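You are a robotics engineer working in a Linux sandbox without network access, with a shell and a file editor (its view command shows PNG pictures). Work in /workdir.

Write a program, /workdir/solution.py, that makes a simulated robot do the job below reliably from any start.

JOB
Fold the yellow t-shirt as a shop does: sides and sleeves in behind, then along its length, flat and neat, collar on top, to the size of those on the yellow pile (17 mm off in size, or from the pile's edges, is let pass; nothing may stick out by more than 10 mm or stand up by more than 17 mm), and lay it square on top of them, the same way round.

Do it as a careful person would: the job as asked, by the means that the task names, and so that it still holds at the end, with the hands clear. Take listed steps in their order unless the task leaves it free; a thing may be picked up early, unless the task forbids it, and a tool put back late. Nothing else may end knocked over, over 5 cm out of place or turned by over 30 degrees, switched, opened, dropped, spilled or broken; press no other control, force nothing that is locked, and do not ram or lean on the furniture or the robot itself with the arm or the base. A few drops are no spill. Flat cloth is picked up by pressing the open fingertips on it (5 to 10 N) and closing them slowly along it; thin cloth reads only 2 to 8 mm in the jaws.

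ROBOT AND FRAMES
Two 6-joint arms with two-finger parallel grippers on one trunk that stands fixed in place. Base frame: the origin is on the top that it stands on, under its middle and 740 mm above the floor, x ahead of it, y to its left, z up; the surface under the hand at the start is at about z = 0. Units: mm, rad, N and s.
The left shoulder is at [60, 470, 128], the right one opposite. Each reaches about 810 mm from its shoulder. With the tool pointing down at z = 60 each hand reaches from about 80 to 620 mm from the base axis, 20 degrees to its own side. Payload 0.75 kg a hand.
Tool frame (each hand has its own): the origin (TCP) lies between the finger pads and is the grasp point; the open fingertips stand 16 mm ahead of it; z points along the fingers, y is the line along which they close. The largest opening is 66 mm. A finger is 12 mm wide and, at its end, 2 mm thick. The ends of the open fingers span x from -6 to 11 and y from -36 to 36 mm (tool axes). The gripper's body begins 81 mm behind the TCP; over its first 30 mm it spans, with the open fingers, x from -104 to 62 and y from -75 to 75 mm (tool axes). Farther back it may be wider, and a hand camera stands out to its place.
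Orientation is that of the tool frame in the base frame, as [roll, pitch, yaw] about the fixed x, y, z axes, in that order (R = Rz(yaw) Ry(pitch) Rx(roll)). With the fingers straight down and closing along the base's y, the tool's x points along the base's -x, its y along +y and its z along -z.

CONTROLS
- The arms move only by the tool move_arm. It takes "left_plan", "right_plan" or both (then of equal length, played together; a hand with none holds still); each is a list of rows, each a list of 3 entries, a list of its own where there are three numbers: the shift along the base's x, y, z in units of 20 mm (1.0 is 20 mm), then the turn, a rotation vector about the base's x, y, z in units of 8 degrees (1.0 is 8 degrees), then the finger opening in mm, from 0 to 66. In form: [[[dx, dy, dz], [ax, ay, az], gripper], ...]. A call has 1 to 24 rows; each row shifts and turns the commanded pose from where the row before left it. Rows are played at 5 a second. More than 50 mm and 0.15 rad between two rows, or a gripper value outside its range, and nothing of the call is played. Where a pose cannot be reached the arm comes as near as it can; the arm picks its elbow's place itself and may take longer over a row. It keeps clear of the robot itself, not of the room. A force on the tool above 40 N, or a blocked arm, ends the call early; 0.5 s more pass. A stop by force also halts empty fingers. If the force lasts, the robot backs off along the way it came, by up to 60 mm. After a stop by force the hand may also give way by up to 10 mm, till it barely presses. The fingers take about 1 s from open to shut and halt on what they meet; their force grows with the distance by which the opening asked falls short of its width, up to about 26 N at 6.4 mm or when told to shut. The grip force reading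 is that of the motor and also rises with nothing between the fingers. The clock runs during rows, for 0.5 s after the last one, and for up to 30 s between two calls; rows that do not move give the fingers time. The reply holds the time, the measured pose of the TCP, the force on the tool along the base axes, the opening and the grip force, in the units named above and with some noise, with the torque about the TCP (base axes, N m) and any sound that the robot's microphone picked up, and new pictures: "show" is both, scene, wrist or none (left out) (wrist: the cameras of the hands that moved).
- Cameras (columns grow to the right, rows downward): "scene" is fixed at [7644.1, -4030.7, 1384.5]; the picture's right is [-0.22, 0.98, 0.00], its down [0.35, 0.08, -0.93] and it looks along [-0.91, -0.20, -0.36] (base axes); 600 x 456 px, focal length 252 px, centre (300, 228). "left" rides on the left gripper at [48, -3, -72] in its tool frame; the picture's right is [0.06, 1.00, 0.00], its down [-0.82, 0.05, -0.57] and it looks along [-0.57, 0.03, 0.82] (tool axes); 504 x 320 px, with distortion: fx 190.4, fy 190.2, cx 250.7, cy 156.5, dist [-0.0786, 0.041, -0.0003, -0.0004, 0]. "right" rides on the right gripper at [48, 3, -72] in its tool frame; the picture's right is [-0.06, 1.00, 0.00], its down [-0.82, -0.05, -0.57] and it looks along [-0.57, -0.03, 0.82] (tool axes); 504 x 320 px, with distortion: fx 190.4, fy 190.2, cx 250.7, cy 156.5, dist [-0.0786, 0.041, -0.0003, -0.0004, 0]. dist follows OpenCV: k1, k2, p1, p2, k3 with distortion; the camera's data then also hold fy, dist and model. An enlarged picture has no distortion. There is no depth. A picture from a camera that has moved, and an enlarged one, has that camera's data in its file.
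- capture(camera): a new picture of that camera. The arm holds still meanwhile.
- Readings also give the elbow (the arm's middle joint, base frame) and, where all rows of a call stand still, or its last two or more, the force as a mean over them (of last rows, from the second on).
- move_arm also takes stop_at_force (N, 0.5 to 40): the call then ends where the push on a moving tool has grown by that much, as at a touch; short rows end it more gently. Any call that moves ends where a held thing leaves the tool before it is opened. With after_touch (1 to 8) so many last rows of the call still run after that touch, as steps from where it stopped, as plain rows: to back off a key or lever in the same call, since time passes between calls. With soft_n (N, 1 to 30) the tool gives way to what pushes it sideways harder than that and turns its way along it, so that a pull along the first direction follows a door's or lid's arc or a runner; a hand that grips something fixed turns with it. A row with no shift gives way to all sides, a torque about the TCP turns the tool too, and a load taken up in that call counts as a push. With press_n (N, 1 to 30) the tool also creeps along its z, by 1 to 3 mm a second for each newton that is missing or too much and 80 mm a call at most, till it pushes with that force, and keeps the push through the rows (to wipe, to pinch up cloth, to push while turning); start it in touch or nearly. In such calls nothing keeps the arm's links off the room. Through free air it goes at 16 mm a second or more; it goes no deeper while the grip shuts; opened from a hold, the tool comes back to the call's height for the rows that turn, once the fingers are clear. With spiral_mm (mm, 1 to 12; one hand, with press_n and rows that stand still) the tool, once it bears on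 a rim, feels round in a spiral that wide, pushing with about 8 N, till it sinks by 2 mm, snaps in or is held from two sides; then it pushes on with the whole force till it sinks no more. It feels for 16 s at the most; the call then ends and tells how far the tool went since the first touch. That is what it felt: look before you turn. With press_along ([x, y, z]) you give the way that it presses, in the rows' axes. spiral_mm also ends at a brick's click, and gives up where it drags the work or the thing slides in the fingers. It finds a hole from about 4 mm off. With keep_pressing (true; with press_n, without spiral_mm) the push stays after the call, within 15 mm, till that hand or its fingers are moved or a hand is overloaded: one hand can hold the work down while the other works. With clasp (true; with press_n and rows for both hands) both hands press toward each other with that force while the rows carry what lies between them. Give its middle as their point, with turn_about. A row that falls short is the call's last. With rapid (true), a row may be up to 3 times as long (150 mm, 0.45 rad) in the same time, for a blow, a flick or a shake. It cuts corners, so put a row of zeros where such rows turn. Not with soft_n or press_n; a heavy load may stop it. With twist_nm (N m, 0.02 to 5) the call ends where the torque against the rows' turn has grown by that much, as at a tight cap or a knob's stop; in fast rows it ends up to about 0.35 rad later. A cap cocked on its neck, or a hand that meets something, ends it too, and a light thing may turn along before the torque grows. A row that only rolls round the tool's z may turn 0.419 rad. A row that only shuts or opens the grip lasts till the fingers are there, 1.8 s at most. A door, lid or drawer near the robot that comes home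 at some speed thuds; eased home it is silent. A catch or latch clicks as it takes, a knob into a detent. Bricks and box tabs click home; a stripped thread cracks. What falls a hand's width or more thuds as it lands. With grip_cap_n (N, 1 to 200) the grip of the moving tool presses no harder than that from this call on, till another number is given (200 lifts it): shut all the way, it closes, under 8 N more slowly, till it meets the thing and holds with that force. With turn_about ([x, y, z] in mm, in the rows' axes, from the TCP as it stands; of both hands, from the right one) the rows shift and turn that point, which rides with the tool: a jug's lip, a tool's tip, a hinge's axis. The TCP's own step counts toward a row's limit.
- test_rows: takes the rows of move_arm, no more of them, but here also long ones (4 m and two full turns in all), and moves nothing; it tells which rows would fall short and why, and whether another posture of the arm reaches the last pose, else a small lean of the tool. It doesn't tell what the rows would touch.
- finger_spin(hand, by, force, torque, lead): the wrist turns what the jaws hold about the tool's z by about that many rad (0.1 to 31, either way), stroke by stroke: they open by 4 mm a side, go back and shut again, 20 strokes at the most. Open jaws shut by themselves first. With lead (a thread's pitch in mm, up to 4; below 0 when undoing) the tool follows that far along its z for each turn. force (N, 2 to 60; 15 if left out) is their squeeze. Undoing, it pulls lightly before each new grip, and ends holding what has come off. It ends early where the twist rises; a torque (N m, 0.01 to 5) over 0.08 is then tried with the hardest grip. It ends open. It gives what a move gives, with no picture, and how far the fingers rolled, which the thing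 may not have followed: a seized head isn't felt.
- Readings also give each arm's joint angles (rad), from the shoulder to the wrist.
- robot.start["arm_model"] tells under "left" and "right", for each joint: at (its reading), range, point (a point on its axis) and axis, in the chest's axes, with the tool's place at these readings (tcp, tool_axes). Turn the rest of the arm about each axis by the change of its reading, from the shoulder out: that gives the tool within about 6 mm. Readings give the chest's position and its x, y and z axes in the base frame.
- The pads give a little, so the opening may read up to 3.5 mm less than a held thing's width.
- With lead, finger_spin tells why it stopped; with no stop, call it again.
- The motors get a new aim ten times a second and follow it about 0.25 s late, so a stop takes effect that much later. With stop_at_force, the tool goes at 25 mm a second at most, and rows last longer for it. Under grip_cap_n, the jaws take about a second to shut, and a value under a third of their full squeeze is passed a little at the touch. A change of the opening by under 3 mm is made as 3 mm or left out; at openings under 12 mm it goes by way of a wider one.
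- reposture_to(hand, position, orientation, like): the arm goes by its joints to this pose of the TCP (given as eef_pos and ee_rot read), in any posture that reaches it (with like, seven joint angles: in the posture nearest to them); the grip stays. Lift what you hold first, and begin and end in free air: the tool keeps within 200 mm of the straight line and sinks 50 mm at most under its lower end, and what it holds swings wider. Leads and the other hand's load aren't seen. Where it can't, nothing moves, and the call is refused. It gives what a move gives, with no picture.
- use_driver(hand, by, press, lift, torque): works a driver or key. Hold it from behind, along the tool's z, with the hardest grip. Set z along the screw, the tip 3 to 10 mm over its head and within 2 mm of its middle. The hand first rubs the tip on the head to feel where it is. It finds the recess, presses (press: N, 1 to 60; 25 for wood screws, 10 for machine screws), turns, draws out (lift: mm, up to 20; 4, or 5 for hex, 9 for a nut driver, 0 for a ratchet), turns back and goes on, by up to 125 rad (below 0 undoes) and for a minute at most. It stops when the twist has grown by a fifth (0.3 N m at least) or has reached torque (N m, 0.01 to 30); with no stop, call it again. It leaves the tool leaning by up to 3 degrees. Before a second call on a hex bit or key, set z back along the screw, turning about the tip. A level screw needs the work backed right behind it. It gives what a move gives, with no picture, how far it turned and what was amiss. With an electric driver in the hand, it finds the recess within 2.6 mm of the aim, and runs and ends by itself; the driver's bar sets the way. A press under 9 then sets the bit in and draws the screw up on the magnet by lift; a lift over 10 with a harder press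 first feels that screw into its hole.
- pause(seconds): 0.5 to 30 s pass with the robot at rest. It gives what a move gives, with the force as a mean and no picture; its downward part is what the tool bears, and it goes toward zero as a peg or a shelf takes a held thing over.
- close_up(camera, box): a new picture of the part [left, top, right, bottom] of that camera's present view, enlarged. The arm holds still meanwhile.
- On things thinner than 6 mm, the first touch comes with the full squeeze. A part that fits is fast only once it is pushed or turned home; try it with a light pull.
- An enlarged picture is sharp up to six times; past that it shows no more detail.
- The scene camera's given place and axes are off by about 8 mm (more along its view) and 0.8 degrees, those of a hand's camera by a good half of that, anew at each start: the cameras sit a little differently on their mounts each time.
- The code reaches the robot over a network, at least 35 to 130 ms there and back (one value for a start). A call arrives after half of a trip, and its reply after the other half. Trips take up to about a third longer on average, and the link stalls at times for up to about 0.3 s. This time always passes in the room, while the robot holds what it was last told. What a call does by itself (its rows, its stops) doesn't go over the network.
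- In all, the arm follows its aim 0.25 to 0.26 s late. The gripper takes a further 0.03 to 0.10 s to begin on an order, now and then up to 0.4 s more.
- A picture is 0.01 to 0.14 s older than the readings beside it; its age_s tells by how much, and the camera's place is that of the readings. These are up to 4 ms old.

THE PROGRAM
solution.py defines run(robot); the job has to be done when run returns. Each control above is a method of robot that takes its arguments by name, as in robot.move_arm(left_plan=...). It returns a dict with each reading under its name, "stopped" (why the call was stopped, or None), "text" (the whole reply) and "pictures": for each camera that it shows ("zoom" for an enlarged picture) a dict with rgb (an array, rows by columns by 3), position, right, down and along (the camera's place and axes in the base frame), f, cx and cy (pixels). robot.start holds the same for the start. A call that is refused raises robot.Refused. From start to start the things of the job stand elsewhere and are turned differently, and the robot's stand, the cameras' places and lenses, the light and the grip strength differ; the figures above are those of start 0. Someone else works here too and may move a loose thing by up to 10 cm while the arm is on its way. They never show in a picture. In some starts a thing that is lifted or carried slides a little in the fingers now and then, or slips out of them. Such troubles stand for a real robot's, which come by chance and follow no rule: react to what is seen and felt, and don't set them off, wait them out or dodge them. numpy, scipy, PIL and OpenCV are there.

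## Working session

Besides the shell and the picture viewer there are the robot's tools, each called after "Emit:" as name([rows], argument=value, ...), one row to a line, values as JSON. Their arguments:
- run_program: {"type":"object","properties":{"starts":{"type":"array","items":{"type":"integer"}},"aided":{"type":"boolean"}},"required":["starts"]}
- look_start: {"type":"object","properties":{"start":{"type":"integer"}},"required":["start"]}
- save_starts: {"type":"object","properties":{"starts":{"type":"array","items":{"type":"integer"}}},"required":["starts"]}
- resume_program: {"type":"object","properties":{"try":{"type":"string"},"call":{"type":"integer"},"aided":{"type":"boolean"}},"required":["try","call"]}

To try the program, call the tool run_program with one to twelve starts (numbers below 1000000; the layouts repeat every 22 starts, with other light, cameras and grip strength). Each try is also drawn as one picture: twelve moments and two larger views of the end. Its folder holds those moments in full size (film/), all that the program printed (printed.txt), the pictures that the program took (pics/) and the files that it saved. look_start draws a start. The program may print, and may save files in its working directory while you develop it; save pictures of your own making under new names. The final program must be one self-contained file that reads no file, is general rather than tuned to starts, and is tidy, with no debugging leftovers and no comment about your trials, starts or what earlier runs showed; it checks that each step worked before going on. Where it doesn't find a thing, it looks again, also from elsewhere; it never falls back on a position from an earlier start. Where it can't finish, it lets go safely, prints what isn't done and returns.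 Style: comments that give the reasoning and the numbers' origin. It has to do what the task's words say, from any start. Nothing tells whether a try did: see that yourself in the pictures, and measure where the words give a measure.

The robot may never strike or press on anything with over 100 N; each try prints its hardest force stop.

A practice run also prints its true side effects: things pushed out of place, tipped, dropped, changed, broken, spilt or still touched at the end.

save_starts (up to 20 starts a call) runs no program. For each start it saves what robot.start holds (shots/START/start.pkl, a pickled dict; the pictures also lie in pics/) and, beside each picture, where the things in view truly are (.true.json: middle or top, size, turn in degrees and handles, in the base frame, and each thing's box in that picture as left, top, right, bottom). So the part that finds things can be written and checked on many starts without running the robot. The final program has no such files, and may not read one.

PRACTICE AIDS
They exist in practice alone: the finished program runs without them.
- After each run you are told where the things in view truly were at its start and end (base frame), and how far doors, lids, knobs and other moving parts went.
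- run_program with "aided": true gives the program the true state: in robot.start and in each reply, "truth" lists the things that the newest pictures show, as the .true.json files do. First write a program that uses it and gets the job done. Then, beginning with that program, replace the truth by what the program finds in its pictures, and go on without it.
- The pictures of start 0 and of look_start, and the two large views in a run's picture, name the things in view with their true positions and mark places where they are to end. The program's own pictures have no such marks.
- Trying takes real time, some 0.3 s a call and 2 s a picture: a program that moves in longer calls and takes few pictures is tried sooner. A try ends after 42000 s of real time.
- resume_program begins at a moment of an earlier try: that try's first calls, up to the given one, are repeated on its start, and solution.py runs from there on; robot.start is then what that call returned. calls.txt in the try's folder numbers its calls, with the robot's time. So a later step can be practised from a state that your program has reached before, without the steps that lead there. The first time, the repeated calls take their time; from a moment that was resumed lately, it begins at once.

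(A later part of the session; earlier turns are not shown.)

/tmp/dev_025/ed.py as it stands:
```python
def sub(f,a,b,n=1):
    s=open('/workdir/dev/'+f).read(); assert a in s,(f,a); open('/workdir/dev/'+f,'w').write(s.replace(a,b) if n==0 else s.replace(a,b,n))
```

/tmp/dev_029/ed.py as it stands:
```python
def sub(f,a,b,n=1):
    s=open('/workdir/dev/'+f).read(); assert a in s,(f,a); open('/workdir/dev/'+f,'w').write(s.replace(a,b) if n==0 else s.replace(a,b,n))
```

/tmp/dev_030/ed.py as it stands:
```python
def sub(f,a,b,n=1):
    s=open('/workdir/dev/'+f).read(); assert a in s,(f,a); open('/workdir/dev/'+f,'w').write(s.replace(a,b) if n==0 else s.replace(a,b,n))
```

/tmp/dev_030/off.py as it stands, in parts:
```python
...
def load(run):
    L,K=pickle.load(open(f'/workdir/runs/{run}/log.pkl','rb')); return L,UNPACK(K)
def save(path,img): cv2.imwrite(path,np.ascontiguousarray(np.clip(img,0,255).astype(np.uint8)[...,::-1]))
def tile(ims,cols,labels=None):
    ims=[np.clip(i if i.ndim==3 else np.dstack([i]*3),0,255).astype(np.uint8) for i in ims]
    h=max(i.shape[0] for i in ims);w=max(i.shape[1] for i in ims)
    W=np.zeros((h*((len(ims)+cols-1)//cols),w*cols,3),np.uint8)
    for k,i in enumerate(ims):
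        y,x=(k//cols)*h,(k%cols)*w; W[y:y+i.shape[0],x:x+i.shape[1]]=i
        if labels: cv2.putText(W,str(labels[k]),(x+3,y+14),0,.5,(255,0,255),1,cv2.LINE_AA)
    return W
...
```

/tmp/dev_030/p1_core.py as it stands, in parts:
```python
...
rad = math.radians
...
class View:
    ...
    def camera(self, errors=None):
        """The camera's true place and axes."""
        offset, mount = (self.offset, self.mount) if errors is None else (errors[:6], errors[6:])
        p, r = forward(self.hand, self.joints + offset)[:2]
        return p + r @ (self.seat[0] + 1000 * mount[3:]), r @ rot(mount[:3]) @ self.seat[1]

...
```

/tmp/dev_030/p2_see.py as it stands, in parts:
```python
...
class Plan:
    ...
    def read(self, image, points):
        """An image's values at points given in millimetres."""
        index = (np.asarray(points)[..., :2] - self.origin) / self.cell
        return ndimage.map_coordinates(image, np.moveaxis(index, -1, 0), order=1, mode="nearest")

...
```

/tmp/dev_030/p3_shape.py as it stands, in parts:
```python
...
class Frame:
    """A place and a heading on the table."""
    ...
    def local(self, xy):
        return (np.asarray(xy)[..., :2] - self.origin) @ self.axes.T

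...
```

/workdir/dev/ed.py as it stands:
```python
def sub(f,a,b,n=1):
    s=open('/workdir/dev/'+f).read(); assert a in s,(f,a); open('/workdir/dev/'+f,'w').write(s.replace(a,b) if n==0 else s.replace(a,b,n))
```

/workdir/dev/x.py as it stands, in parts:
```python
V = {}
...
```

View /tmp/a.png

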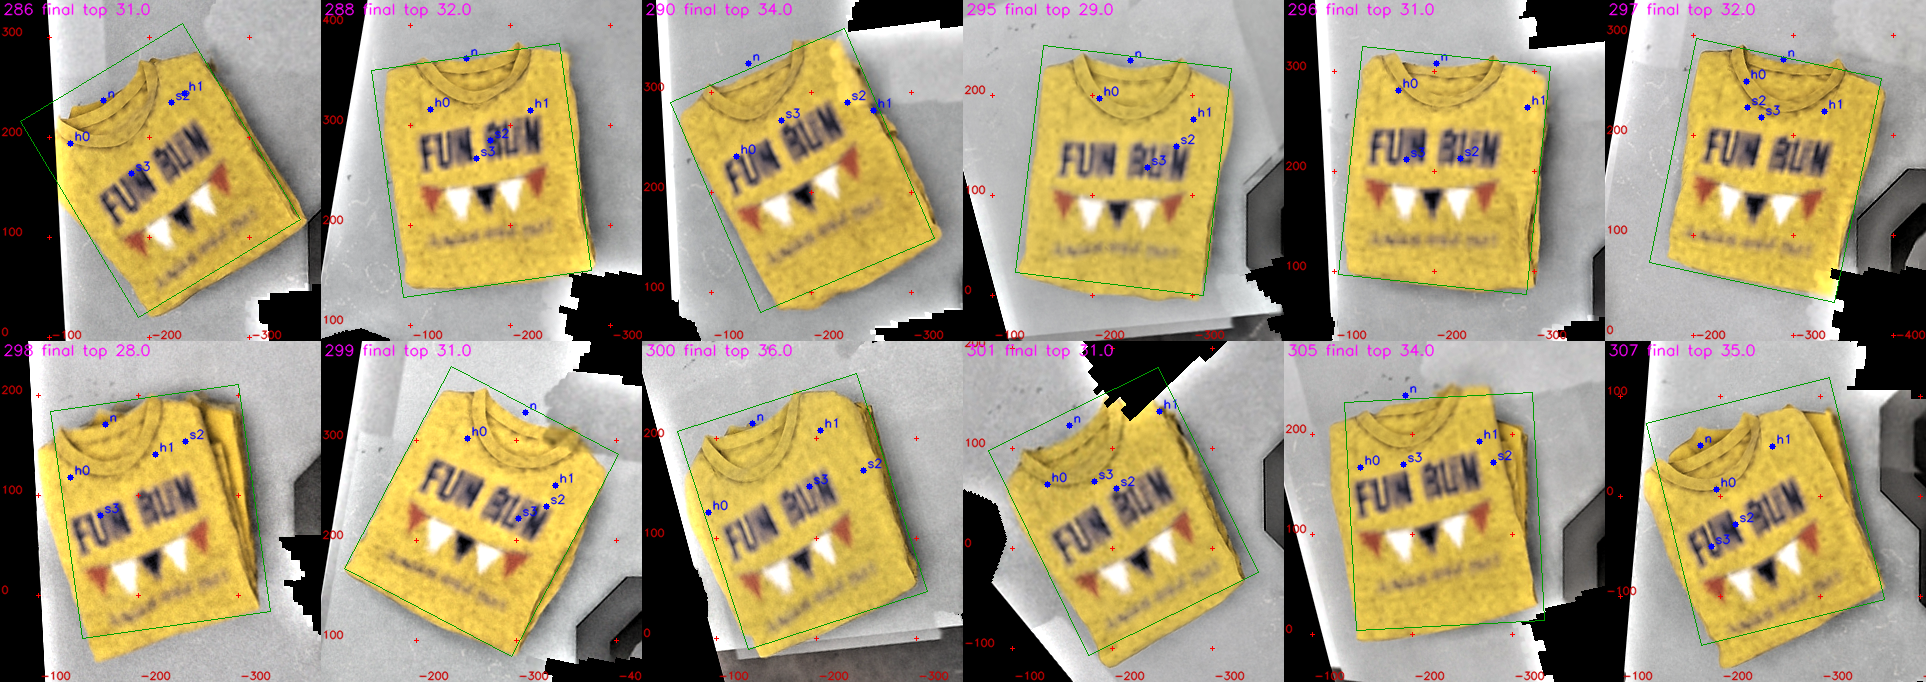

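```bash
cd /workdir/dev; for s in 286 288 290 295 296 297 298 299 300 301 305 307; do echo "== $s $(grep -E '^pile' ../runs/032_start$s/log.txt | tail -1 | cut -d' ' -f2-8 | cut -c1-26) $(grep 'true pile' ../runs/032_start$s/log.txt | tail -1 | sed -E "s/.*centre': (\[[^]]*\]).*yaw': ([^,]*),.*/\1 \2/")"; sed -n '/===== stack/,$p' ../runs/032_start$s/log.txt | grep -E "^hang|way 78|^laid" | sed 's/array//g; s/\.0\b//g; s/,//g; s/  */ /g; s/own.*neck//' | sed '2d' | cut -c1-130; done; python3 - <<'EOF'
from off import *
L,K=load('032_start307')
for i,(c,a,r) in enumerate(L):
    if c=='move_arm' and r['right_elbow'][1]<-600: print(i+1,r['right_elbow'],r['right_eef_pos'],[t['centre'] for t in r.get('truth') or [] if 'leaf' in t['name']])
last=None
for i,(c,a,r) in enumerate(L):
    t=[(t['centre'],t.get('size')) for t in r.get('truth') or [] if 'leaf' in t['name']]
    if t and t!=last: print(i+1,t); last=t
EOF
grep "=====" ../runs/032_start307/log.txt | tr '\n' ' '
```

```text
== 286 [ 166.08 -211.84] 32.8 [22 [167.0, -211.0, 52.0] -59.0
hang [[169 9] [135 -1]] 23 [7 7] [[141 64 218] [135 -61 222]]
 way 78 0.4 {'left': ([ 0.17 -0.53 -0.83]) 'right': ([-0.27 0.36 -0.89])}
hang [[92 10] [-19 -1]] 64 [7.3 7] [[-83 64 81] [-85 -63 81]]
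laid top 95 local [[77 107] [-117 92] [-123 -93] [84 -96]]  [92.33 10.48]
== 288 [ 253.46 -171.64] 9.1 [221 [255.0, -171.0, 52.0] -82.0
hang [[176 6] [142 -4]] 20 [6.7 7.2] [[144 62 222] [137 -59 226]]
 way 78 0.1 {'left': ([ 0.29 -0.4 -0.87]) 'right': ([ 0.26 0.58 -0.78])}
hang [[115 -4] [-6 -4]] 64 [7 7.2] [[-79 64 82] [-86 -62 80]]
laid top 98 local [[-96 90] [-112 -90] [102 -105] [118 81]]  [115.41 -3.73]
== 290 [ 219.35 -192.55] 23.5 [21 [222.0, -191.0, 52.0] -67.0
hang [[195 -1] [154 -11]] 21 [6.7 7] [[153 55 235] [152 -63 236]]
 way 78 0.1 {'left': ([ 0.4 -0.31 -0.86]) 'right': ([ 0.06 0.62 -0.78])}
hang [[123 7] [-8 -7]] 58 [6.7 7.4] [[-89 57 88] [-86 -62 79]]
laid top 103 local [[113 93] [-108 76] [-107 -101] [118 -79]]  [122.71 7.29]
== 295 [ 114.78 -228.  ] -6.7 [22 [125.0, -231.0, 52.0] -97.0
hang [[199 19] [152 -3]] 29 [7.3 6.3] [[146 57 222] [145 -59 228]]
 way 78 0.1 {'left': ([ 0.08 -0.43 -0.9 ]) 'right': ([ 0.36 0.53 -0.77])}
hang [[121 4] [-1 -6]] 64 [7.3 6.6] [[-78 59 81] [-81 -57 81]]
laid top 95 local [[-100 84] [-100 -92] [114 -101] [109 91]]  [121.56 4.19]
== 296 [ 201.55 -210.1 ] -5.7 [21 [201.0, -210.0, 52.0] -96.0
hang [[188 9] [144 -6]] 27 [6.6 7.4] [[143 60 220] [139 -63 226]]
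 way 78 0.1 {'left': ([ 0.2 -0.45 -0.87]) 'right': ([ 0.18 0.47 -0.87])}
hang [[105 19] [-10 2]] 64 [6.6 7.4] [[-81 66 81] [-85 -64 79]]
laid top 100 local [[-106 88] [-105 -101] [99 -90] [105 83]]  [105.21 17.69]
== 297 [ 161.44 -272.73] -11.8 [2 [165.0, -272.0, 52.0] -102.0
hang [[168 14] [146 -1]] 28 [7.5 7.1] [[144 55 222] [139 -58 227]]
 way 78 1.6 {'left': ([ 0.14 -0.5 -0.85]) 'right': ([ 0.59 0.24 -0.77])}
hang [[117 7] [1 -1]] 62 [7.5 7.1] [[-80 61 78] [-81 -60 77]]
laid top 100 local [[-99 83] [-98 -85] [106 -98] [108 92]]  [116.65 6.66]
== 298 [  80.73 -216.5 ] 9.1 [220 [84.0, -222.0, 52.0] -82.0
hang [[178 14] [141 -3]] 28 [7.3 7.6] [[143 59 219] [139 -57 225]]
 way 78 1 {'left': ([-0.14 -0.35 -0.93]) 'right': ([ 0.31 0.49 -0.82])}
hang [[96 35] [-18 8]] 66 [7.3 7.6] [[-86 63 83] [-80 -58 76]]
laid top 97 local [[81 111] [-129 81] [-111 -89] [104 -54]]  [95.97 34.78]
== 299 [ 223.52 -261.46] -28.3 [2 [229.0, -265.0, 52.0] -118.0
hang [[156 17] [125 -1]] 94 [6.8 7] [[113 66 275] [118 -60 278]]
 way 78 0.1 {'left': ([ 0.03 -0.51 -0.86]) 'right': ([ 0.51 0.33 -0.8 ])}
hang [[113 8] [-5 -4]] 66 [7 7.3] [[-78 67 77] [-74 -65 79]]
laid top 98 local [[-99 95] [-98 -100] [111 -90] [100 94]]  [112.29 7.58]
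== 300 [ 122.34 -186.81] 18.5 [22 [127.0, -186.0, 52.0] -72.0
hang [[155 -14] [137 -10]] 18 [7.4 7.4] [[132 58 212] [142 -59 219]]
 way 78 1.1 {'left': ([-0.03 -0.3 -0.95]) 'right': ([-0.01 0.6 -0.8 ])}
hang [[104 17] [-8 0]] 64 [7.4 7.4] [[-90 62 74] [-75 -57 81]]
laid top 101 local [[77 111] [-116 84] [-93 -88] [110 -70]]  [104. 18.8]
== 301 [  29.75 -208.7 ] 27.1 [21 [38.0, -211.0, 52.0] -64.0
hang [[186 -9] [146 -9]] 22 [7.7 6.6] [[144 57 218] [137 -57 225]]
 way 78 4 {'left': ([-0.58 -0.39 -0.72]) 'right': ([-0.08 0.49 -0.87])}
hang [[107 3] [-11 -2]] 64 [7.1 6.8] [[-85 63 80] [-89 -59 79]]
laid top 97 local [[92 87] [-120 74] [-104 -85] [110 -84]]  [106.57 3.45]
== 305 [ 119.04 -226.08] 3.7 [218 [123.0, -232.0, 52.0] -87.0
hang [[177 3] [144 -7]] 13 [7.6 7.1] [[143 59 221] [146 -58 229]]
 way 78 1.1 {'left': ([-0.01 -0.45 -0.89]) 'right': ([ 0.32 0.41 -0.86])}
hang [[123 26] [-2 3]] 62 [7.6 6.9] [[-85 61 75] [-76 -60 77]]
laid top 96 local [[105 107] [-120 84] [-94 -98] [130 -62]]  [121.99 27.23]
== 307 [ -15.11 -244.28] 14.7 [21 [-15.0, -245.0, 52.0] -76.0
hang [[164 9] [133 -1]] 16 [7.1 7.5] [[134 60 207] [133 -57 208]]
 way 78 4.4 {'left': ([-0.61 -0.44 -0.66]) 'right': ([ 0.12 0.51 -0.85])}
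hang [[85 38] [-24 11]] 64 [7.5 7.5] [[-88 63 83] [-73 -59 80]]
laid top 101 local [[67 107] [-141 85] [-102 -98] [93 -54]]  [73.22 46.24]
329 [-36.1, -624.0, 373.9] [127.0, -275.9, 223.0] []
===== hang heap=True end=-1 call 75 ===== hang heap=False end=1 call 126 ===== side call 159 ===== side call 185 ===== side call 215 ===== smooth call 241 ===== smooth call 259 ===== length call 280 ===== stack call 315 ===== pat call 347 
```

```bash
cd /workdir/dev; cat > t49.py <<'EOF'
# t49.py RUN...: what the skew and the end offset depend on
import sys,re,glob,numpy as np
np.set_printoptions(suppress=True,precision=1,linewidth=200)
num=lambda s:[float(x) for x in re.findall(r'-?\d+\.?\d*(?:e[-+]?\d+)?',s)]
rows=[]
for d in sorted(sum([glob.glob(f'/workdir/runs/{R}_start*') for R in sys.argv[1:]],[])):
    try: T=open(d+'/log.txt').read().split('\n')
    except OSError: continue
    k=[i for i,l in enumerate(T) if l.startswith('laid top')]
    if not k: continue
    T=T[:k[0]+1]; last=lambda p:[l for l in T if l.startswith(p)][-1]
    g=num(last('grips')); h=num(last('hang ')); w=last('   way'); z={x:num(w.split(x)[1])[:3] for x in('left','right')}
    a=np.radians(num(last('pile'))[2]); U=np.array([np.cos(a),np.sin(a)]); p={x:np.degrees(np.arctan2(U@z[x][:2],-z[x][2])) for x in z}
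    c=np.array(sorted(eval(T[-1].split('local')[1].split('own')[0]),key=lambda p:(p[0]>0,p[1]<0)))
    mid=(g[4]+g[5])/2; tl,tr=h[-6:-3],h[-3:]
    rows.append([int(d.split('start')[1]),c[2:,1].mean()-c[:2,1].mean(),tl[0]-(mid-g[0]),tr[0]-(mid-g[2]),g[2]-g[0],p['left'],p['right'],h[-8],h[-7],tl[0]-c[0,0],tr[0]-c[1,0],c[0,1]-tl[1],tr[1]-c[1,1],h[0]-(g[5]-mid)])
R=np.array(rows); print('start skew dl dr dm pl pr wl wr nosel noser insl insr neck'); print(R)
for name,X in(('d',[R[:,2]-R[:,3]]),('d dm',[R[:,2]-R[:,3],R[:,4]]),('d dm p',[R[:,2]-R[:,3],R[:,4],R[:,5]-R[:,6]]),('d p w',[R[:,2]-R[:,3],R[:,5]-R[:,6],R[:,7]-R[:,8]])):
    X=np.c_[np.array(X).T,np.ones(len(R))]; b=np.linalg.lstsq(X,R[:,1],rcond=None)[0]; print(name,b.round(2).tolist(),(R[:,1]-X@b).std().round(1))
EOF
python3 t49.py 032
```

```text
start skew dl dr dm pl pr wl wr nosel noser insl insr neck
[[286.    6.   -7.7  -4.7   5.   -9.9  -2.1   7.3   7.   34.   38.   28.   30.  -18.3]
 [288.  -12.   -2.2  -1.8   7.4  14.4  24.1   7.    7.2  17.   26.   26.   28.    1.8]
 [290.   19.5  -8.3  -3.3   2.   15.8  21.2   6.7   7.4  19.   21.   19.   39.    2.6]
 [295.   -1.   -0.3  -3.4  -0.2   8.2  21.    7.3   6.6  22.   19.   25.   35.    6.6]
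 [296.    3.   -2.   -5.1   0.9  15.6   8.7   6.6   7.4  25.   20.   22.   37.   -6. ]
 [297.   -2.   -0.9   0.1   2.   15.7  34.5   7.5   7.1  19.   17.   22.   25.    6.1]
 [298.   32.5 -10.9  -2.6   2.3 -11.8  25.1   7.3   7.6  43.   31.   18.   31.  -16.4]
 [299.    4.5  -0.3  -2.4  -6.1  17.3  20.1   7.    7.3  21.   24.   28.   35.    1.6]
 [300.   22.5  -8.3  -3.9 -10.6  -7.4  12.7   7.4   7.4  26.   18.   22.   31.   -4.7]
 [301.    7.  -11.5  -5.3  10.2 -43.9   9.9   7.1   6.8  35.   15.   11.   26.   -4.3]
 [305.   29.5  -5.8  -1.   -4.2  -2.5  21.9   7.6   6.9  35.   18.   23.   38.    9. ]
 [307.   33.  -16.2  -2.4  -1.2 -46.8  16.1   7.5   7.5  53.   29.   22.   39.  -20. ]]
d [-2.35, 4.32] 8.9
d dm [-2.41, -1.19, 4.87] 6.1
d dm p [-2.93, -1.12, 0.15, 6.26] 5.9
d p w [-3.5, 0.33, 2.31, 7.45] 8.3
```

```bash
cd /workdir/dev; python3 - <<'EOF'
from ed import sub
sub('t49.py','''    mid=(g''','''    if '032' in d:
        e=num(last('pile')); t=num(last('true pile')); b=np.radians(t[6]+90); M=lambda a:np.array([[np.cos(a),np.sin(a)],[-np.sin(a),np.cos(a)]])
        f=lambda c:(e[:2]+c@M(a)-t[:2])@M(b).T; c=f(c); h[:2]=f(np.array(h[:2])); print(d[-3:],c.round().astype(int).tolist(),f(np.zeros(2)),round(np.degrees(a-b),1))
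    mid=(g''')
s=open('t49.py').read()+'''for name,y,X in(('nose',np.r_[R[:,9],R[:,10]],[np.r_[R[:,5],R[:,6]]]),('nose w',np.r_[R[:,9],R[:,10]],[np.r_[R[:,5],R[:,6]],np.r_[R[:,7],R[:,8]]-7]),('neck',R[:,13]-(R[:,2]+R[:,3])/2,[(R[:,5]+R[:,6])/2])):
    X=np.c_[np.array(X).T,np.ones(len(y))]; b=np.linalg.lstsq(X,y,rcond=None)[0]; print(name,b.round(2).tolist(),(y-X@b).std().round(1))
'''
open('t49.py','w').write(s)
EOF
python3 t49.py 032
```

```text
286 [[-121, 88], [-121, -97], [72, 109], [86, -94]] [-1.2 -0.2] 1.8
288 [[-99, 88], [-112, -93], [115, 83], [102, -103]] [-1.6 -0.4] 1.1
290 [[-112, 75], [-109, -102], [109, 94], [116, -78]] [-3.  -0.4] 0.5
295 [[-111, 85], [-110, -91], [98, 93], [104, -99]] [-10.5   1.7] 0.3
296 [[-106, 87], [-104, -102], [105, 84], [100, -90]] [ 0.6 -0. ] 0.3
297 [[-103, 81], [-101, -87], [104, 91], [103, -99]] [-3.3 -1.5] 0.2
298 [[-133, 84], [-112, -85], [76, 118], [103, -46]] [-2.5  5.9] 1.1
299 [[-105, 96], [-105, -99], [94, 94], [104, -90]] [-6.5  0.6] -0.3
300 [[-121, 84], [-97, -88], [71, 112], [106, -68]] [-4.7  0.7] 0.5
301 [[-128, 77], [-109, -81], [84, 94], [105, -76]] [-6.4  5.7] 1.1
305 [[-125, 89], [-96, -93], [100, 114], [127, -54]] [-3.6  6.1] 0.7
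307 [[-142, 84], [-101, -99], [66, 109], [94, -52]] [0.1 0.7] 0.7
start skew dl dr dm pl pr wl wr nosel noser insl insr neck
[[286.   12.3  -7.7  -4.7   5.   -9.9  -2.1   7.3   7.   38.1  36.2  24.   34.1 -19.9]
 [288.   -7.9  -2.2  -1.8   7.4  14.4  24.1   7.    7.2  20.3  25.9  23.7  30.6   0.3]
 [290.   21.4  -8.3  -3.3   2.   15.8  21.2   6.7   7.4  22.7  23.2  17.7  40.3  -0.5]
 [295.    0.1  -0.3  -3.4  -0.2   8.2  21.    7.3   6.6  32.9  29.   26.2  33.8  -3.9]
 [296.    4.1  -2.   -5.1   0.9  15.6   8.7   6.6   7.4  24.9  18.9  21.4  37.6  -5.6]
 [297.   -1.3  -0.9   0.1   2.   15.7  34.5   7.5   7.1  22.6  20.   20.2  26.8   2.8]
 [298.   36.6 -10.9  -2.6   2.3 -11.8  25.1   7.3   7.6  47.   31.7  21.4  27.2 -19.5]
 [299.    3.4  -0.3  -2.4  -6.1  17.3  20.1   7.    7.3  27.   31.   29.1  33.9  -4.8]
 [300.   24.2  -8.3  -3.9 -10.6  -7.4  12.7   7.4   7.4  31.4  21.9  21.7  31.1  -9.5]
 [301.   11.1 -11.5  -5.3  10.2 -43.9   9.9   7.1   6.8  42.8  19.8  14.4  22.3 -10.8]
 [305.   32.2  -5.8  -1.   -4.2  -2.5  21.9   7.6   6.9  39.7  20.4  27.6  33.    5. ]
 [307.   35.5 -16.2  -2.4  -1.2 -46.8  16.1   7.5   7.5  54.   27.7  21.   39.5 -20.4]]
d [-2.52, 6.22] 8.4
d dm [-2.57, -0.99, 6.68] 6.4
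d dm p [-3.23, -0.9, 0.19, 8.44] 6.1
d p w [-3.82, 0.38, 3.55, 9.79] 7.6
nose [-0.38, 32.38] 5.4
nose w [-0.36, 4.98, 31.32] 5.2
neck [0.3, -4.84] 5.5
```

```bash
cd /workdir/dev; cat > /tmp/q.py <<'EOF'
import sys; sys.path.insert(0,'/workdir/dev')
from off import *
ims=[];lab=[]
for s in (288,298,305):
    L,K=load(f'032_start{s}')
    for k in (2,3,4,5): ims.append(K['hang'][k].rgb*1.2); lab.append(f'{s} {k}')
save('/tmp/a.png',tile(ims,4,lab))
EOF
python3 /tmp/q.py
```

```text
(no output)
```

View /tmp/a.png

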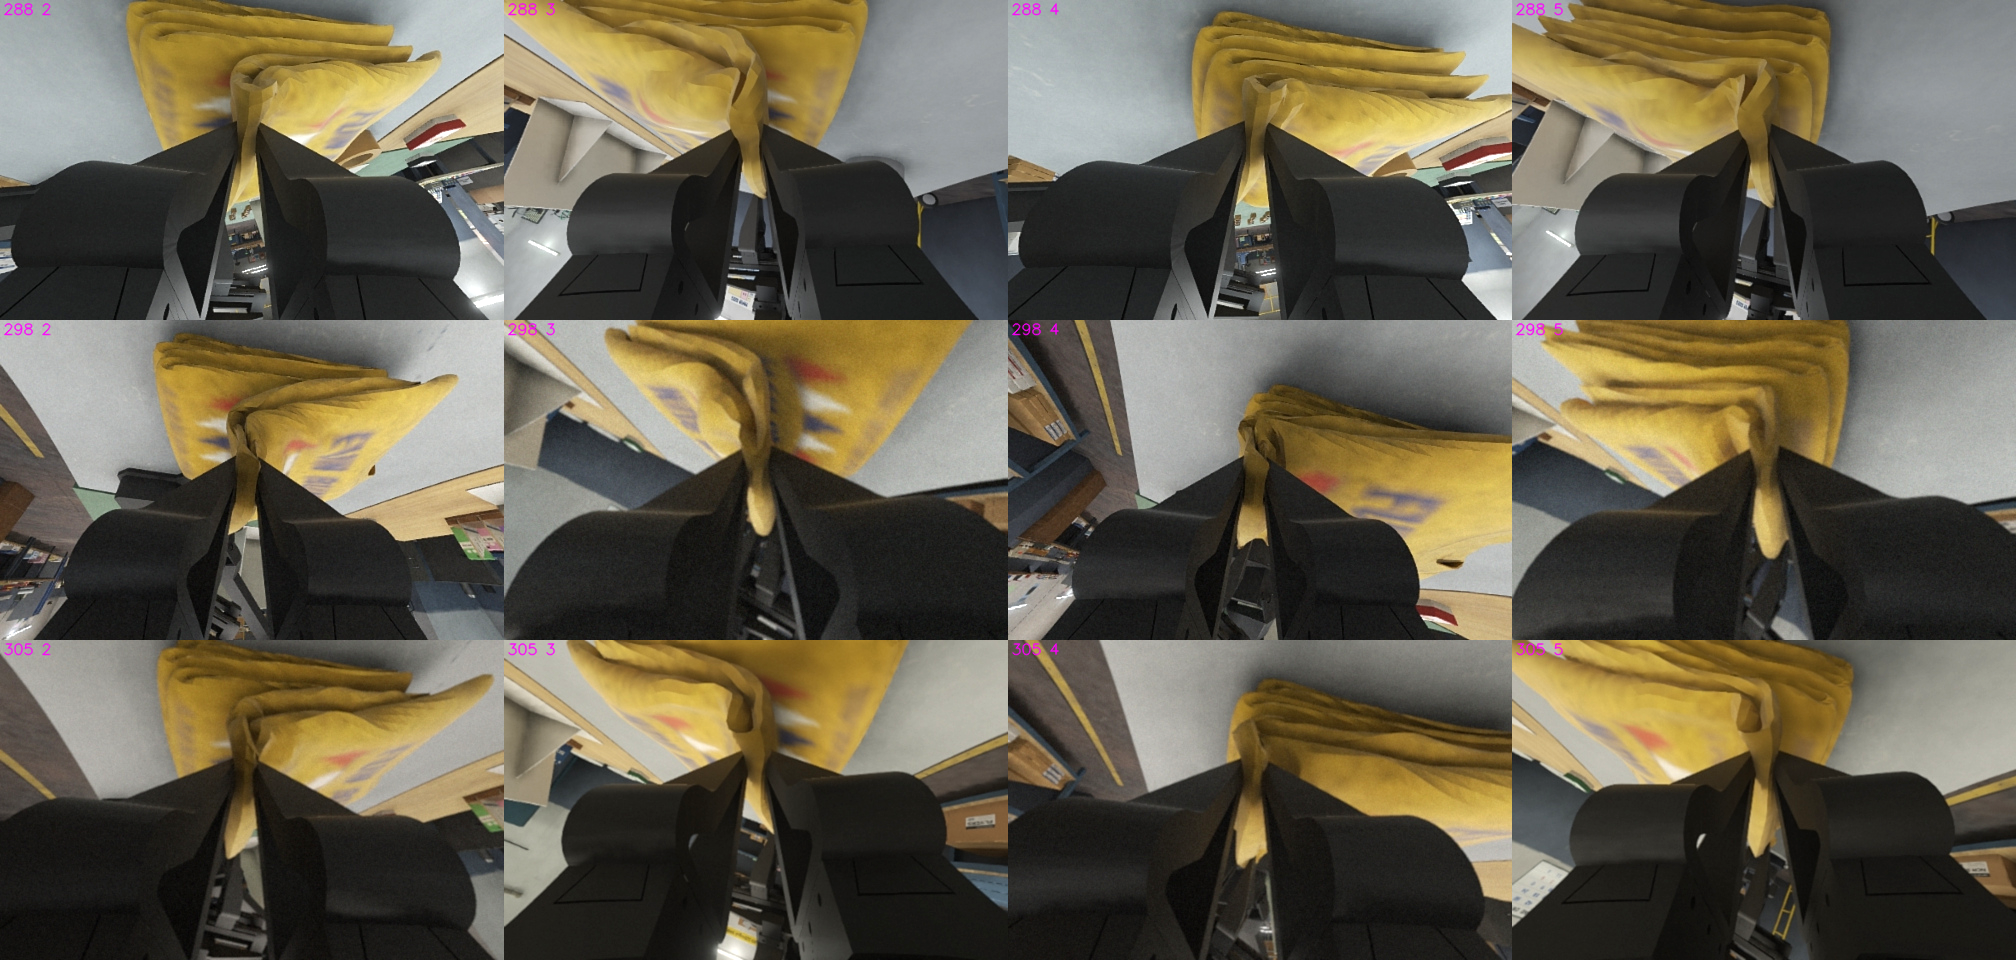

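```bash
cd /workdir/dev; cat > t50.py <<'EOF'
from off import *
for d in sorted(sum([glob.glob(f'/workdir/runs/{R}_start*') for R in sys.argv[1:]],[])):
    L,K=load(d.split('/')[-1]); T=open(d+'/log.txt').read().split('\n'); t=K.get('pile_T')
    if not t: continue
    F=Frame(t['centre'][:2],rad(t['yaw']+90)); num=lambda s:[float(x) for x in re.findall(r'-?\d+\.?\d*',s)]
    P=[num(l) for l in T if l.startswith('pile')]
    print(d[-3:],*[f"({F.local(p[:2])[0]:.0f},{F.local(p[:2])[1]:.0f},{p[2]-t['yaw']-90:.1f})" for p in P],'| eyes',*[np.r_[F.local(V[0].camera()[0]),V[0].camera()[0][2]].round().astype(int) for V in K['piles']], 'sd',re.findall(r'sd.*',' '.join(T[:200]))[0][:82].replace('  ',' '))
EOF
python3 t50.py 032
```

```text
286 (0,-2,3.0) (1,-0,-0.1) (-0,-0,0.7) (-1,-0,1.8) | eyes [-49 -89 487] [-55 -90 494] [-110   55  488] sd sd [[0.04 0.06 0.06 0.02 0.02 0.24] [0.05 0.07 0.07 0.02 0.03 0.24]] n 1591 0.257
288 (-2,0,1.0) (2,-1,0.3) (2,-1,0.7) (-2,-0,1.1) | eyes [ 23 -79 497] [ 19 -79 503] [-79   7 493] sd sd [[0.03 0.06 0.06 0.02 0.02 0.24] [0.03 0.05 0.05 0.01 0.02 0.24]] n 2153 0.224
290 (-9,1,0.6) (-3,1,0.0) (-3,-0,0.7) (-3,-0,0.5) | eyes [ -18 -104  486] [ -27 -102  492] [ -16 -103  487] sd sd [[0.04 0.06 0.06 0.02 0.02 0.24] [0.04 0.06 0.06 0.02 0.02 0.24]] n 1799 0.243
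295 (-8,-0,0.6) (-5,1,0.0) (-6,-1,0.8) (-11,2,0.3) | eyes [ 53 -64 489] [ 50 -66 494] [-102  -58  491] sd sd [[0.04 0.06 0.06 0.01 0.02 0.24] [0.04 0.06 0.06 0.02 0.02 0.24]] n 1822 0.263
296 (-5,1,-0.7) (0,-1,1.2) (1,0,0.4) (1,-0,0.3) | eyes [ -36 -173  501] [ -23 -106  505] [ -20 -102  501] sd sd [[0.03 0.05 0.05 0.02 0.02 0.24] [0.03 0.05 0.05 0.01 0.02 0.24]] n 2147 0.252
297 (-7,-1,0.1) (-1,-1,-0.1) (-1,-2,-0.3) (-3,-1,0.2) | eyes [ 51 -49 495] [ 46 -53 495] [-67 -21 495] sd sd [[0.05 0.06 0.06 0.02 0.03 0.24] [0.05 0.07 0.07 0.02 0.02 0.24]] n 1283 0.261
298 (2,-2,2.8) (2,2,1.5) (2,2,1.1) (-2,6,1.1) | eyes [ 35 -71 488] [ 28 -72 492] [-84 -43 488] sd sd [[0.05 0.06 0.05 0.01 0.02 0.24] [0.05 0.08 0.08 0.03 0.04 0.24]] n 1379 0.257
299 (-11,-0,0.8) (-2,1,-0.9) (-3,0,1.0) (-7,1,-0.3) | eyes [  79 -114  493] [113 -71 500] [-79 -70 493] sd sd [[0.04 0.05 0.05 0.01 0.02 0.24] [0.04 0.07 0.07 0.02 0.03 0.24]] n 1779 0.274
300 (-5,1,2.1) (-5,1,0.3) (-1,-0,0.2) (-5,1,0.5) | eyes [-150 -118  498] [ 47 -94 501] [-132    2  493] sd sd [[0.04 0.06 0.06 0.02 0.02 0.24] [0.04 0.06 0.06 0.02 0.02 0.24]] n 1775 0.240
301 (-5,5,-0.8) (-3,7,-1.7) (-3,6,-0.6) (-6,5,1.1) | eyes [-11 -61 490] [-44   6 495] [-51 -52 489] sd sd [[0.05 0.05 0.05 0.02 0.02 0.24] [0.04 0.06 0.07 0.02 0.03 0.24]] n 1388 0.235
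305 (-3,2,1.2) (2,7,0.2) (1,7,0.3) (-4,6,0.7) | eyes [  71 -111  491] [ 73 -36 491] [-80 -46 493] sd sd [[0.04 0.06 0.06 0.01 0.02 0.24] [0.04 0.07 0.07 0.02 0.03 0.24]] n 1981 0.301
307 (2,1,0.9) (2,1,-0.1) (4,2,-0.2) (0,1,0.7) | eyes [ 12 -97 407] [ 99 -60 489] [-21 -51 492] sd sd [[0.03 0.05 0.05 0.01 0.02 0.24] [0.03 0.06 0.06 0.02 0.03 0.24]] n 1885 0.201
```

```bash
cd /workdir; ls start0/pics runs/032_start286 runs/032_start286/film | head -50; python3 - <<'EOF'
import json
d=json.load(open('/workdir/shots/0/pics/000_right.true.json')); print({k:v for k,v in d.items() if k!='things'}); [print(t) for t in d['things'] if 'shirt' in t['name']]
EOF
```

```text
runs/032_start286:
calls.txt
film
film.png
log.pkl
log.txt
pics
printed.txt
solution.py

runs/032_start286/film:
00_0s.png
01_17s.png
02_49s.png
03_67s.png
04_90s.png
05_108s.png
06_141s.png
07_170s.png
08_201s.png
09_239s.png
10_299s.png
11_349s.png

start0/pics:
000_left.json
000_left.png
000_right.json
000_right.png
000_scene.json
000_scene.png
{'time_s': 0.0}
```

View /workdir/runs/032_start288/film.png

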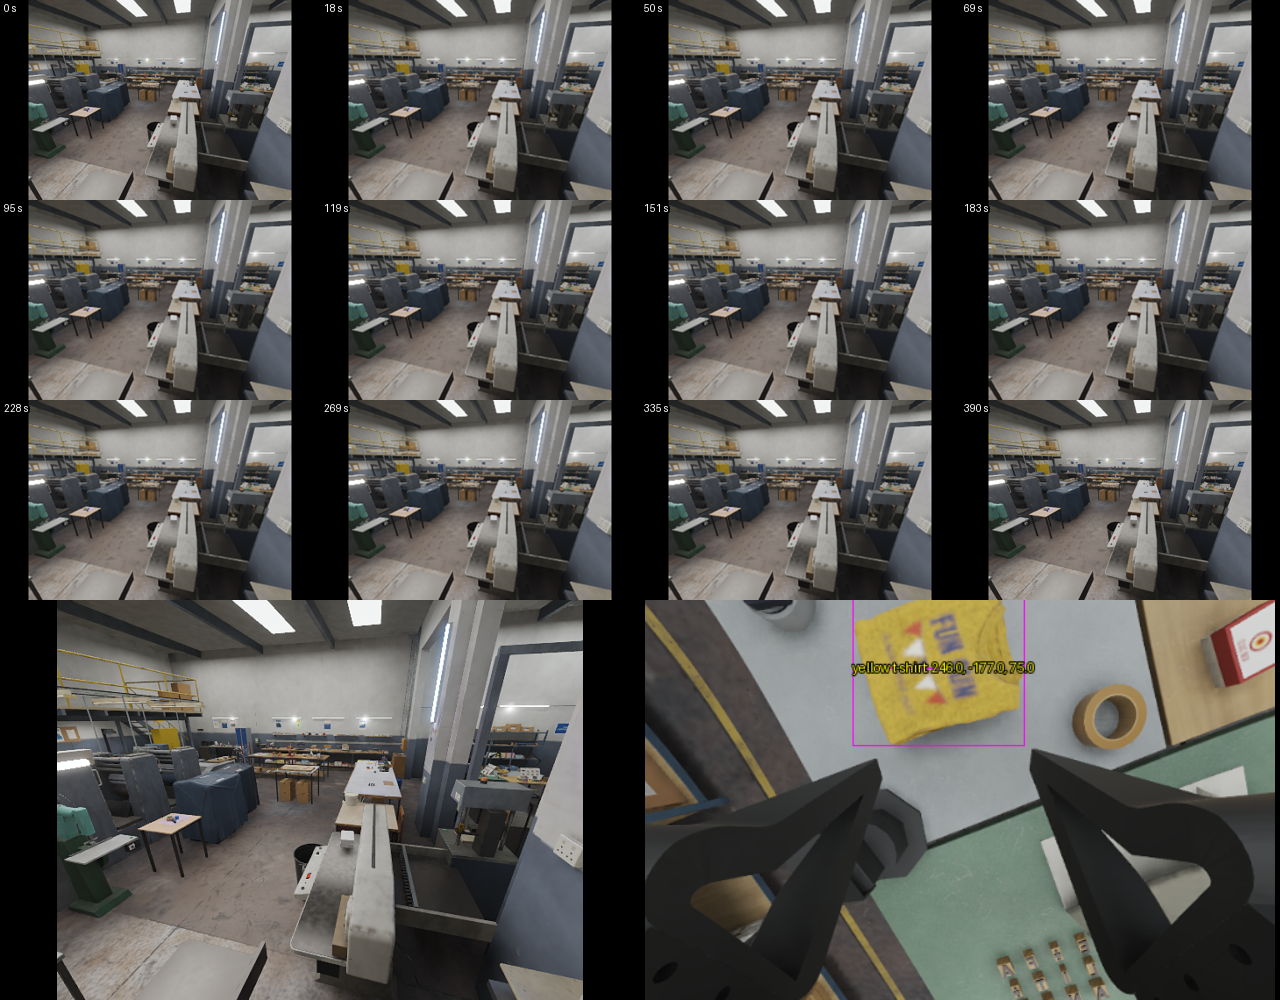

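```bash
cd /workdir/dev && wc -l p*.py x.py && cat build.sh && cat x.py && cat p0_dev.py
```

```text
    52 p0_dev.py
   618 p1_core.py
   183 p2_see.py
   126 p3_shape.py
   192 p4_table.py
   256 p5_hands.py
   188 p6_spread.py
   212 p7_fold.py
    61 p8_stack.py
    39 x.py
  1927 total
#!/bin/bash
cd /workdir/dev; cat p0_dev.py p[1-8]_*.py "$@" > ../solution.py; python3 -m py_compile ../solution.py; rm -rf ../__pycache__
V = {}
PILES = [[167.0, -211.0, 31.0], [197.0, -209.0, -19.0], [255.0, -171.0, 8.0], [175.0, -168.0, -8.0], [222.0, -191.0, 23.0], [197.0, -212.0, -34.0], [203.0, -176.0, -13.0], [226.0, -151.0, -9.0], [239.0, -199.0, -36.0], [125.0, -231.0, -7.0], [201.0, -210.0, -6.0], [165.0, -272.0, -12.0], [84.0, -222.0, 8.0], [229.0, -265.0, -28.0], [127.0, -186.0, 18.0], [40.0, -208.0, 24.0], [253.0, -103.0, -13.0], [38.0, 229.0, -170.0], [251.0, -228.0, 29.0], [123.0, -232.0, 3.0], [252.0, -115.0, -33.0], [-15.0, -245.0, 14.0]]
def PICK(pile):
    n = int(np.argmin([np.linalg.norm(pile.origin - p[:2]) + 150 * abs(wrap(pile.angle - rad(p[2]))) for p in PILES]))
    k = ORDER.index(n) if n in ORDER else n
    V.update(hbite=(27, 32)[k % 2], bite=(30, 34)[k // 2 % 2], slack=(3, 8)[k // 4 % 2])
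    NOTE("layout", n, "variant", V)
ORDER = [0, 2, 4, 9, 10, 11, 12, 13, 14, 15, 19, 21]
def final(table, name):
    A, pile = table.arms, table.pile
    hand = min(HANDS, key=lambda h: np.linalg.norm(pile.origin - SHOULDER[h][:2]))
    stand_back(A, other(hand))
    views = table.look(pile.spots(10), 80, hands=[hand], rounds=1, enough=1)
    p, r = forward(hand, A.joints(hand))[:2]
    for s in (70 * r[:, 1], -70 * r[:, 1], 70 * r[:, 0], -50 * r[:, 0])[:4 * (name == "final")]:
        q = inverse(hand, p + s, r)
        if reachable(hand, p + s, r) and pole_gap(hand, q) > 25 and A.clear({hand: q}):
            A.swing({hand: q}, rest=1); views += shoot(A, hand)
    KEEP(name, views); t = TRUTH(A); KEEP(name + "_T", t); KEEP("pile_T", TRUTH(A, "folded yellow t-shirt"))
    if t: NOTE(name, "top", t["top_z"], "local", pile.local(np.array(t["corners"])).round().tolist(), "own", pile.local(np.array(t["own_corners"])).round().tolist(), "neck", pile.local(np.array(t["neck"])))
def run(robot):
    arms = Arms(robot)
    try:
        views = survey(arms)
        NOTE(calibrate(arms, views))
        table = Table(arms, views); NOTE("true pile", TRUTH(arms, "folded yellow t-shirt"))
        PICK(table.pile)
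        shirt, yoke = spread(table)
        shirt, frame = fold_sides(table, shirt, yoke)
        packet, frame = fold_length(table, shirt, frame)
        table.find_pile(); NOTE("true pile", TRUTH(arms, "folded yellow t-shirt"))
        stack(table, packet, frame, table.pile, table.pile.top)
        final(table, "laid"); STAGE("pat"); pat(table); final(table, "final")
    except Trouble as trouble:
        NOTE("TROUBLE", trouble); print("Not done:", trouble)
    except Exception:
        import traceback; NOTE("CRASH", traceback.format_exc()); print("crash")
    finally:
        DUMP()
import pickle, time
_LOG = []; _T0 = time.time(); _OUT = []
def NOTE(*a):
    import numpy as np
    with np.printoptions(suppress=True, linewidth=200, precision=2):
        _OUT.append(" ".join(str(x) for x in a))
def TRACE(arms, control, arguments, reply):
    import numpy as np
    r = arms.reading
    _LOG.append((control, {k: v for k, v in arguments.items()}, {k: v for k, v in reply.items() if k != "pictures"}))
    if control in ("capture", "close_up"): return
    s = f"#{len(_LOG)} t={r['time_s']} wall={time.time()-_T0:.0f} " + ",".join(k for k in arguments if "plan" not in k)
    for h in ("left", "right"):
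        if h + "_plan" in arguments:
            s += f" |{h[0]} n={len(arguments[h+'_plan'])} {arms.tip(h).round(1)} e={(arms.read_pose(h)[0]-forward(h,arms.goal[h])[0]).round(0)} w={r[h+'_width']} Fz={r[h+'_wrist_force'][2]}"
    if reply.get("stopped"): s += " STOPPED " + str(reply["stopped"])[:70]
    s += "".join(" SHORT " + str(v) for k, v in reply.items() if "out of reach" in k)
    NOTE(s)
_KEEP = {}
def KEEP(name, x): _KEEP[name] = x
def SHOW(name, rgb):
    import cv2, numpy as np
    cv2.imwrite(f"v_{name}.jpg", np.ascontiguousarray(np.clip(rgb, 0, 255).astype(np.uint8)[..., ::-1]), [1, 93])
def PACK(x):
    if isinstance(x, (list, tuple)): return [PACK(y) for y in x]
    if isinstance(x, dict): return {k: PACK(v) for k, v in x.items()}
    if type(x).__name__ == "View": return {"__view__": {**x.__dict__, "unhidden": None, "layers": None, "rgb": cv2.imencode(".jpg", x.rgb[..., ::-1], [1, 97, cv2.IMWRITE_JPEG_SAMPLING_FACTOR, cv2.IMWRITE_JPEG_SAMPLING_FACTOR_444])[1]}}
    return x
def DUMP():
    open("log.txt", "w").write("\n".join(_OUT) + "\n")
    pickle.dump((_LOG, PACK(_KEEP)), open("log.pkl", "wb"))
def TRUTH(arms, name="yellow t-shirt"):
    for c, a, r in _LOG[::-1]:
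        t = [x for x in r.get("truth") or [] if x["name"] == name]
        if t: return max(t, key=lambda x: x["centre"][2])
def CHECK(arms, paths):
    import numpy as np
    n = len(next(iter(paths.values())))
    J = [{h: paths[h][i] if h in paths else arms.joints(h) for h in HANDS} for i in range(n)]
    g = min(arm_gap(j) for j in J); p = min(pole_gap(h, j[h]) for j in J for h in paths); t = max(arms.intrusion(h, j[h]) for j in J for h in paths)
    m = min(min((j[h] - Q_MIN).min(), (Q_MAX - j[h]).min()) for j in J for h in paths)
    if g < 15 or p < 8 or t > 5 or m < -.03: NOTE(f"TIGHT arms {g:.0f} pole {p:.0f} intrusion {t:.0f} joints {m:.2f}", *[f"{i}/{n}{h[0]}{fingertips(h, j[h]).round()}p{pole_gap(h, j[h]):.0f}i{arms.intrusion(h, j[h]):.0f}" for i, j in enumerate(J) for h in paths if pole_gap(h, j[h]) < 8 or arms.intrusion(h, j[h]) > 15][:8])
def PEEK(arms, hands, what):
    _KEEP.setdefault("peek", []).extend([what, len(_LOG), arms.view(h, (126, 90, 378, 250))] for h in hands)
def FAKE(table, frame, what):
    if type(table.arms.robot).__name__ == "Fake": table.arms.robot.show(frame, what)
_STAGE = ["start"]
def STAGE(name): _STAGE[0] = name; NOTE("=====", name, "call", len(_LOG))
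def SEEN(arms, views, shape, z):
    t = TRUTH(arms)
    _KEEP.setdefault("seen", []).append(dict(stage=_STAGE[0], call=len(_LOG), views=list(views), z=z, T=t, outline=shape.outline[::3]))
    NOTE("seen", len(_KEEP["seen"]) - 1, _STAGE[0], "area", round(shape.area), "centre", shape.centre, *(["open", t["lies_open"], "top", t["top_z"], t["own_corners"], t["neck"]] if t else []))
```

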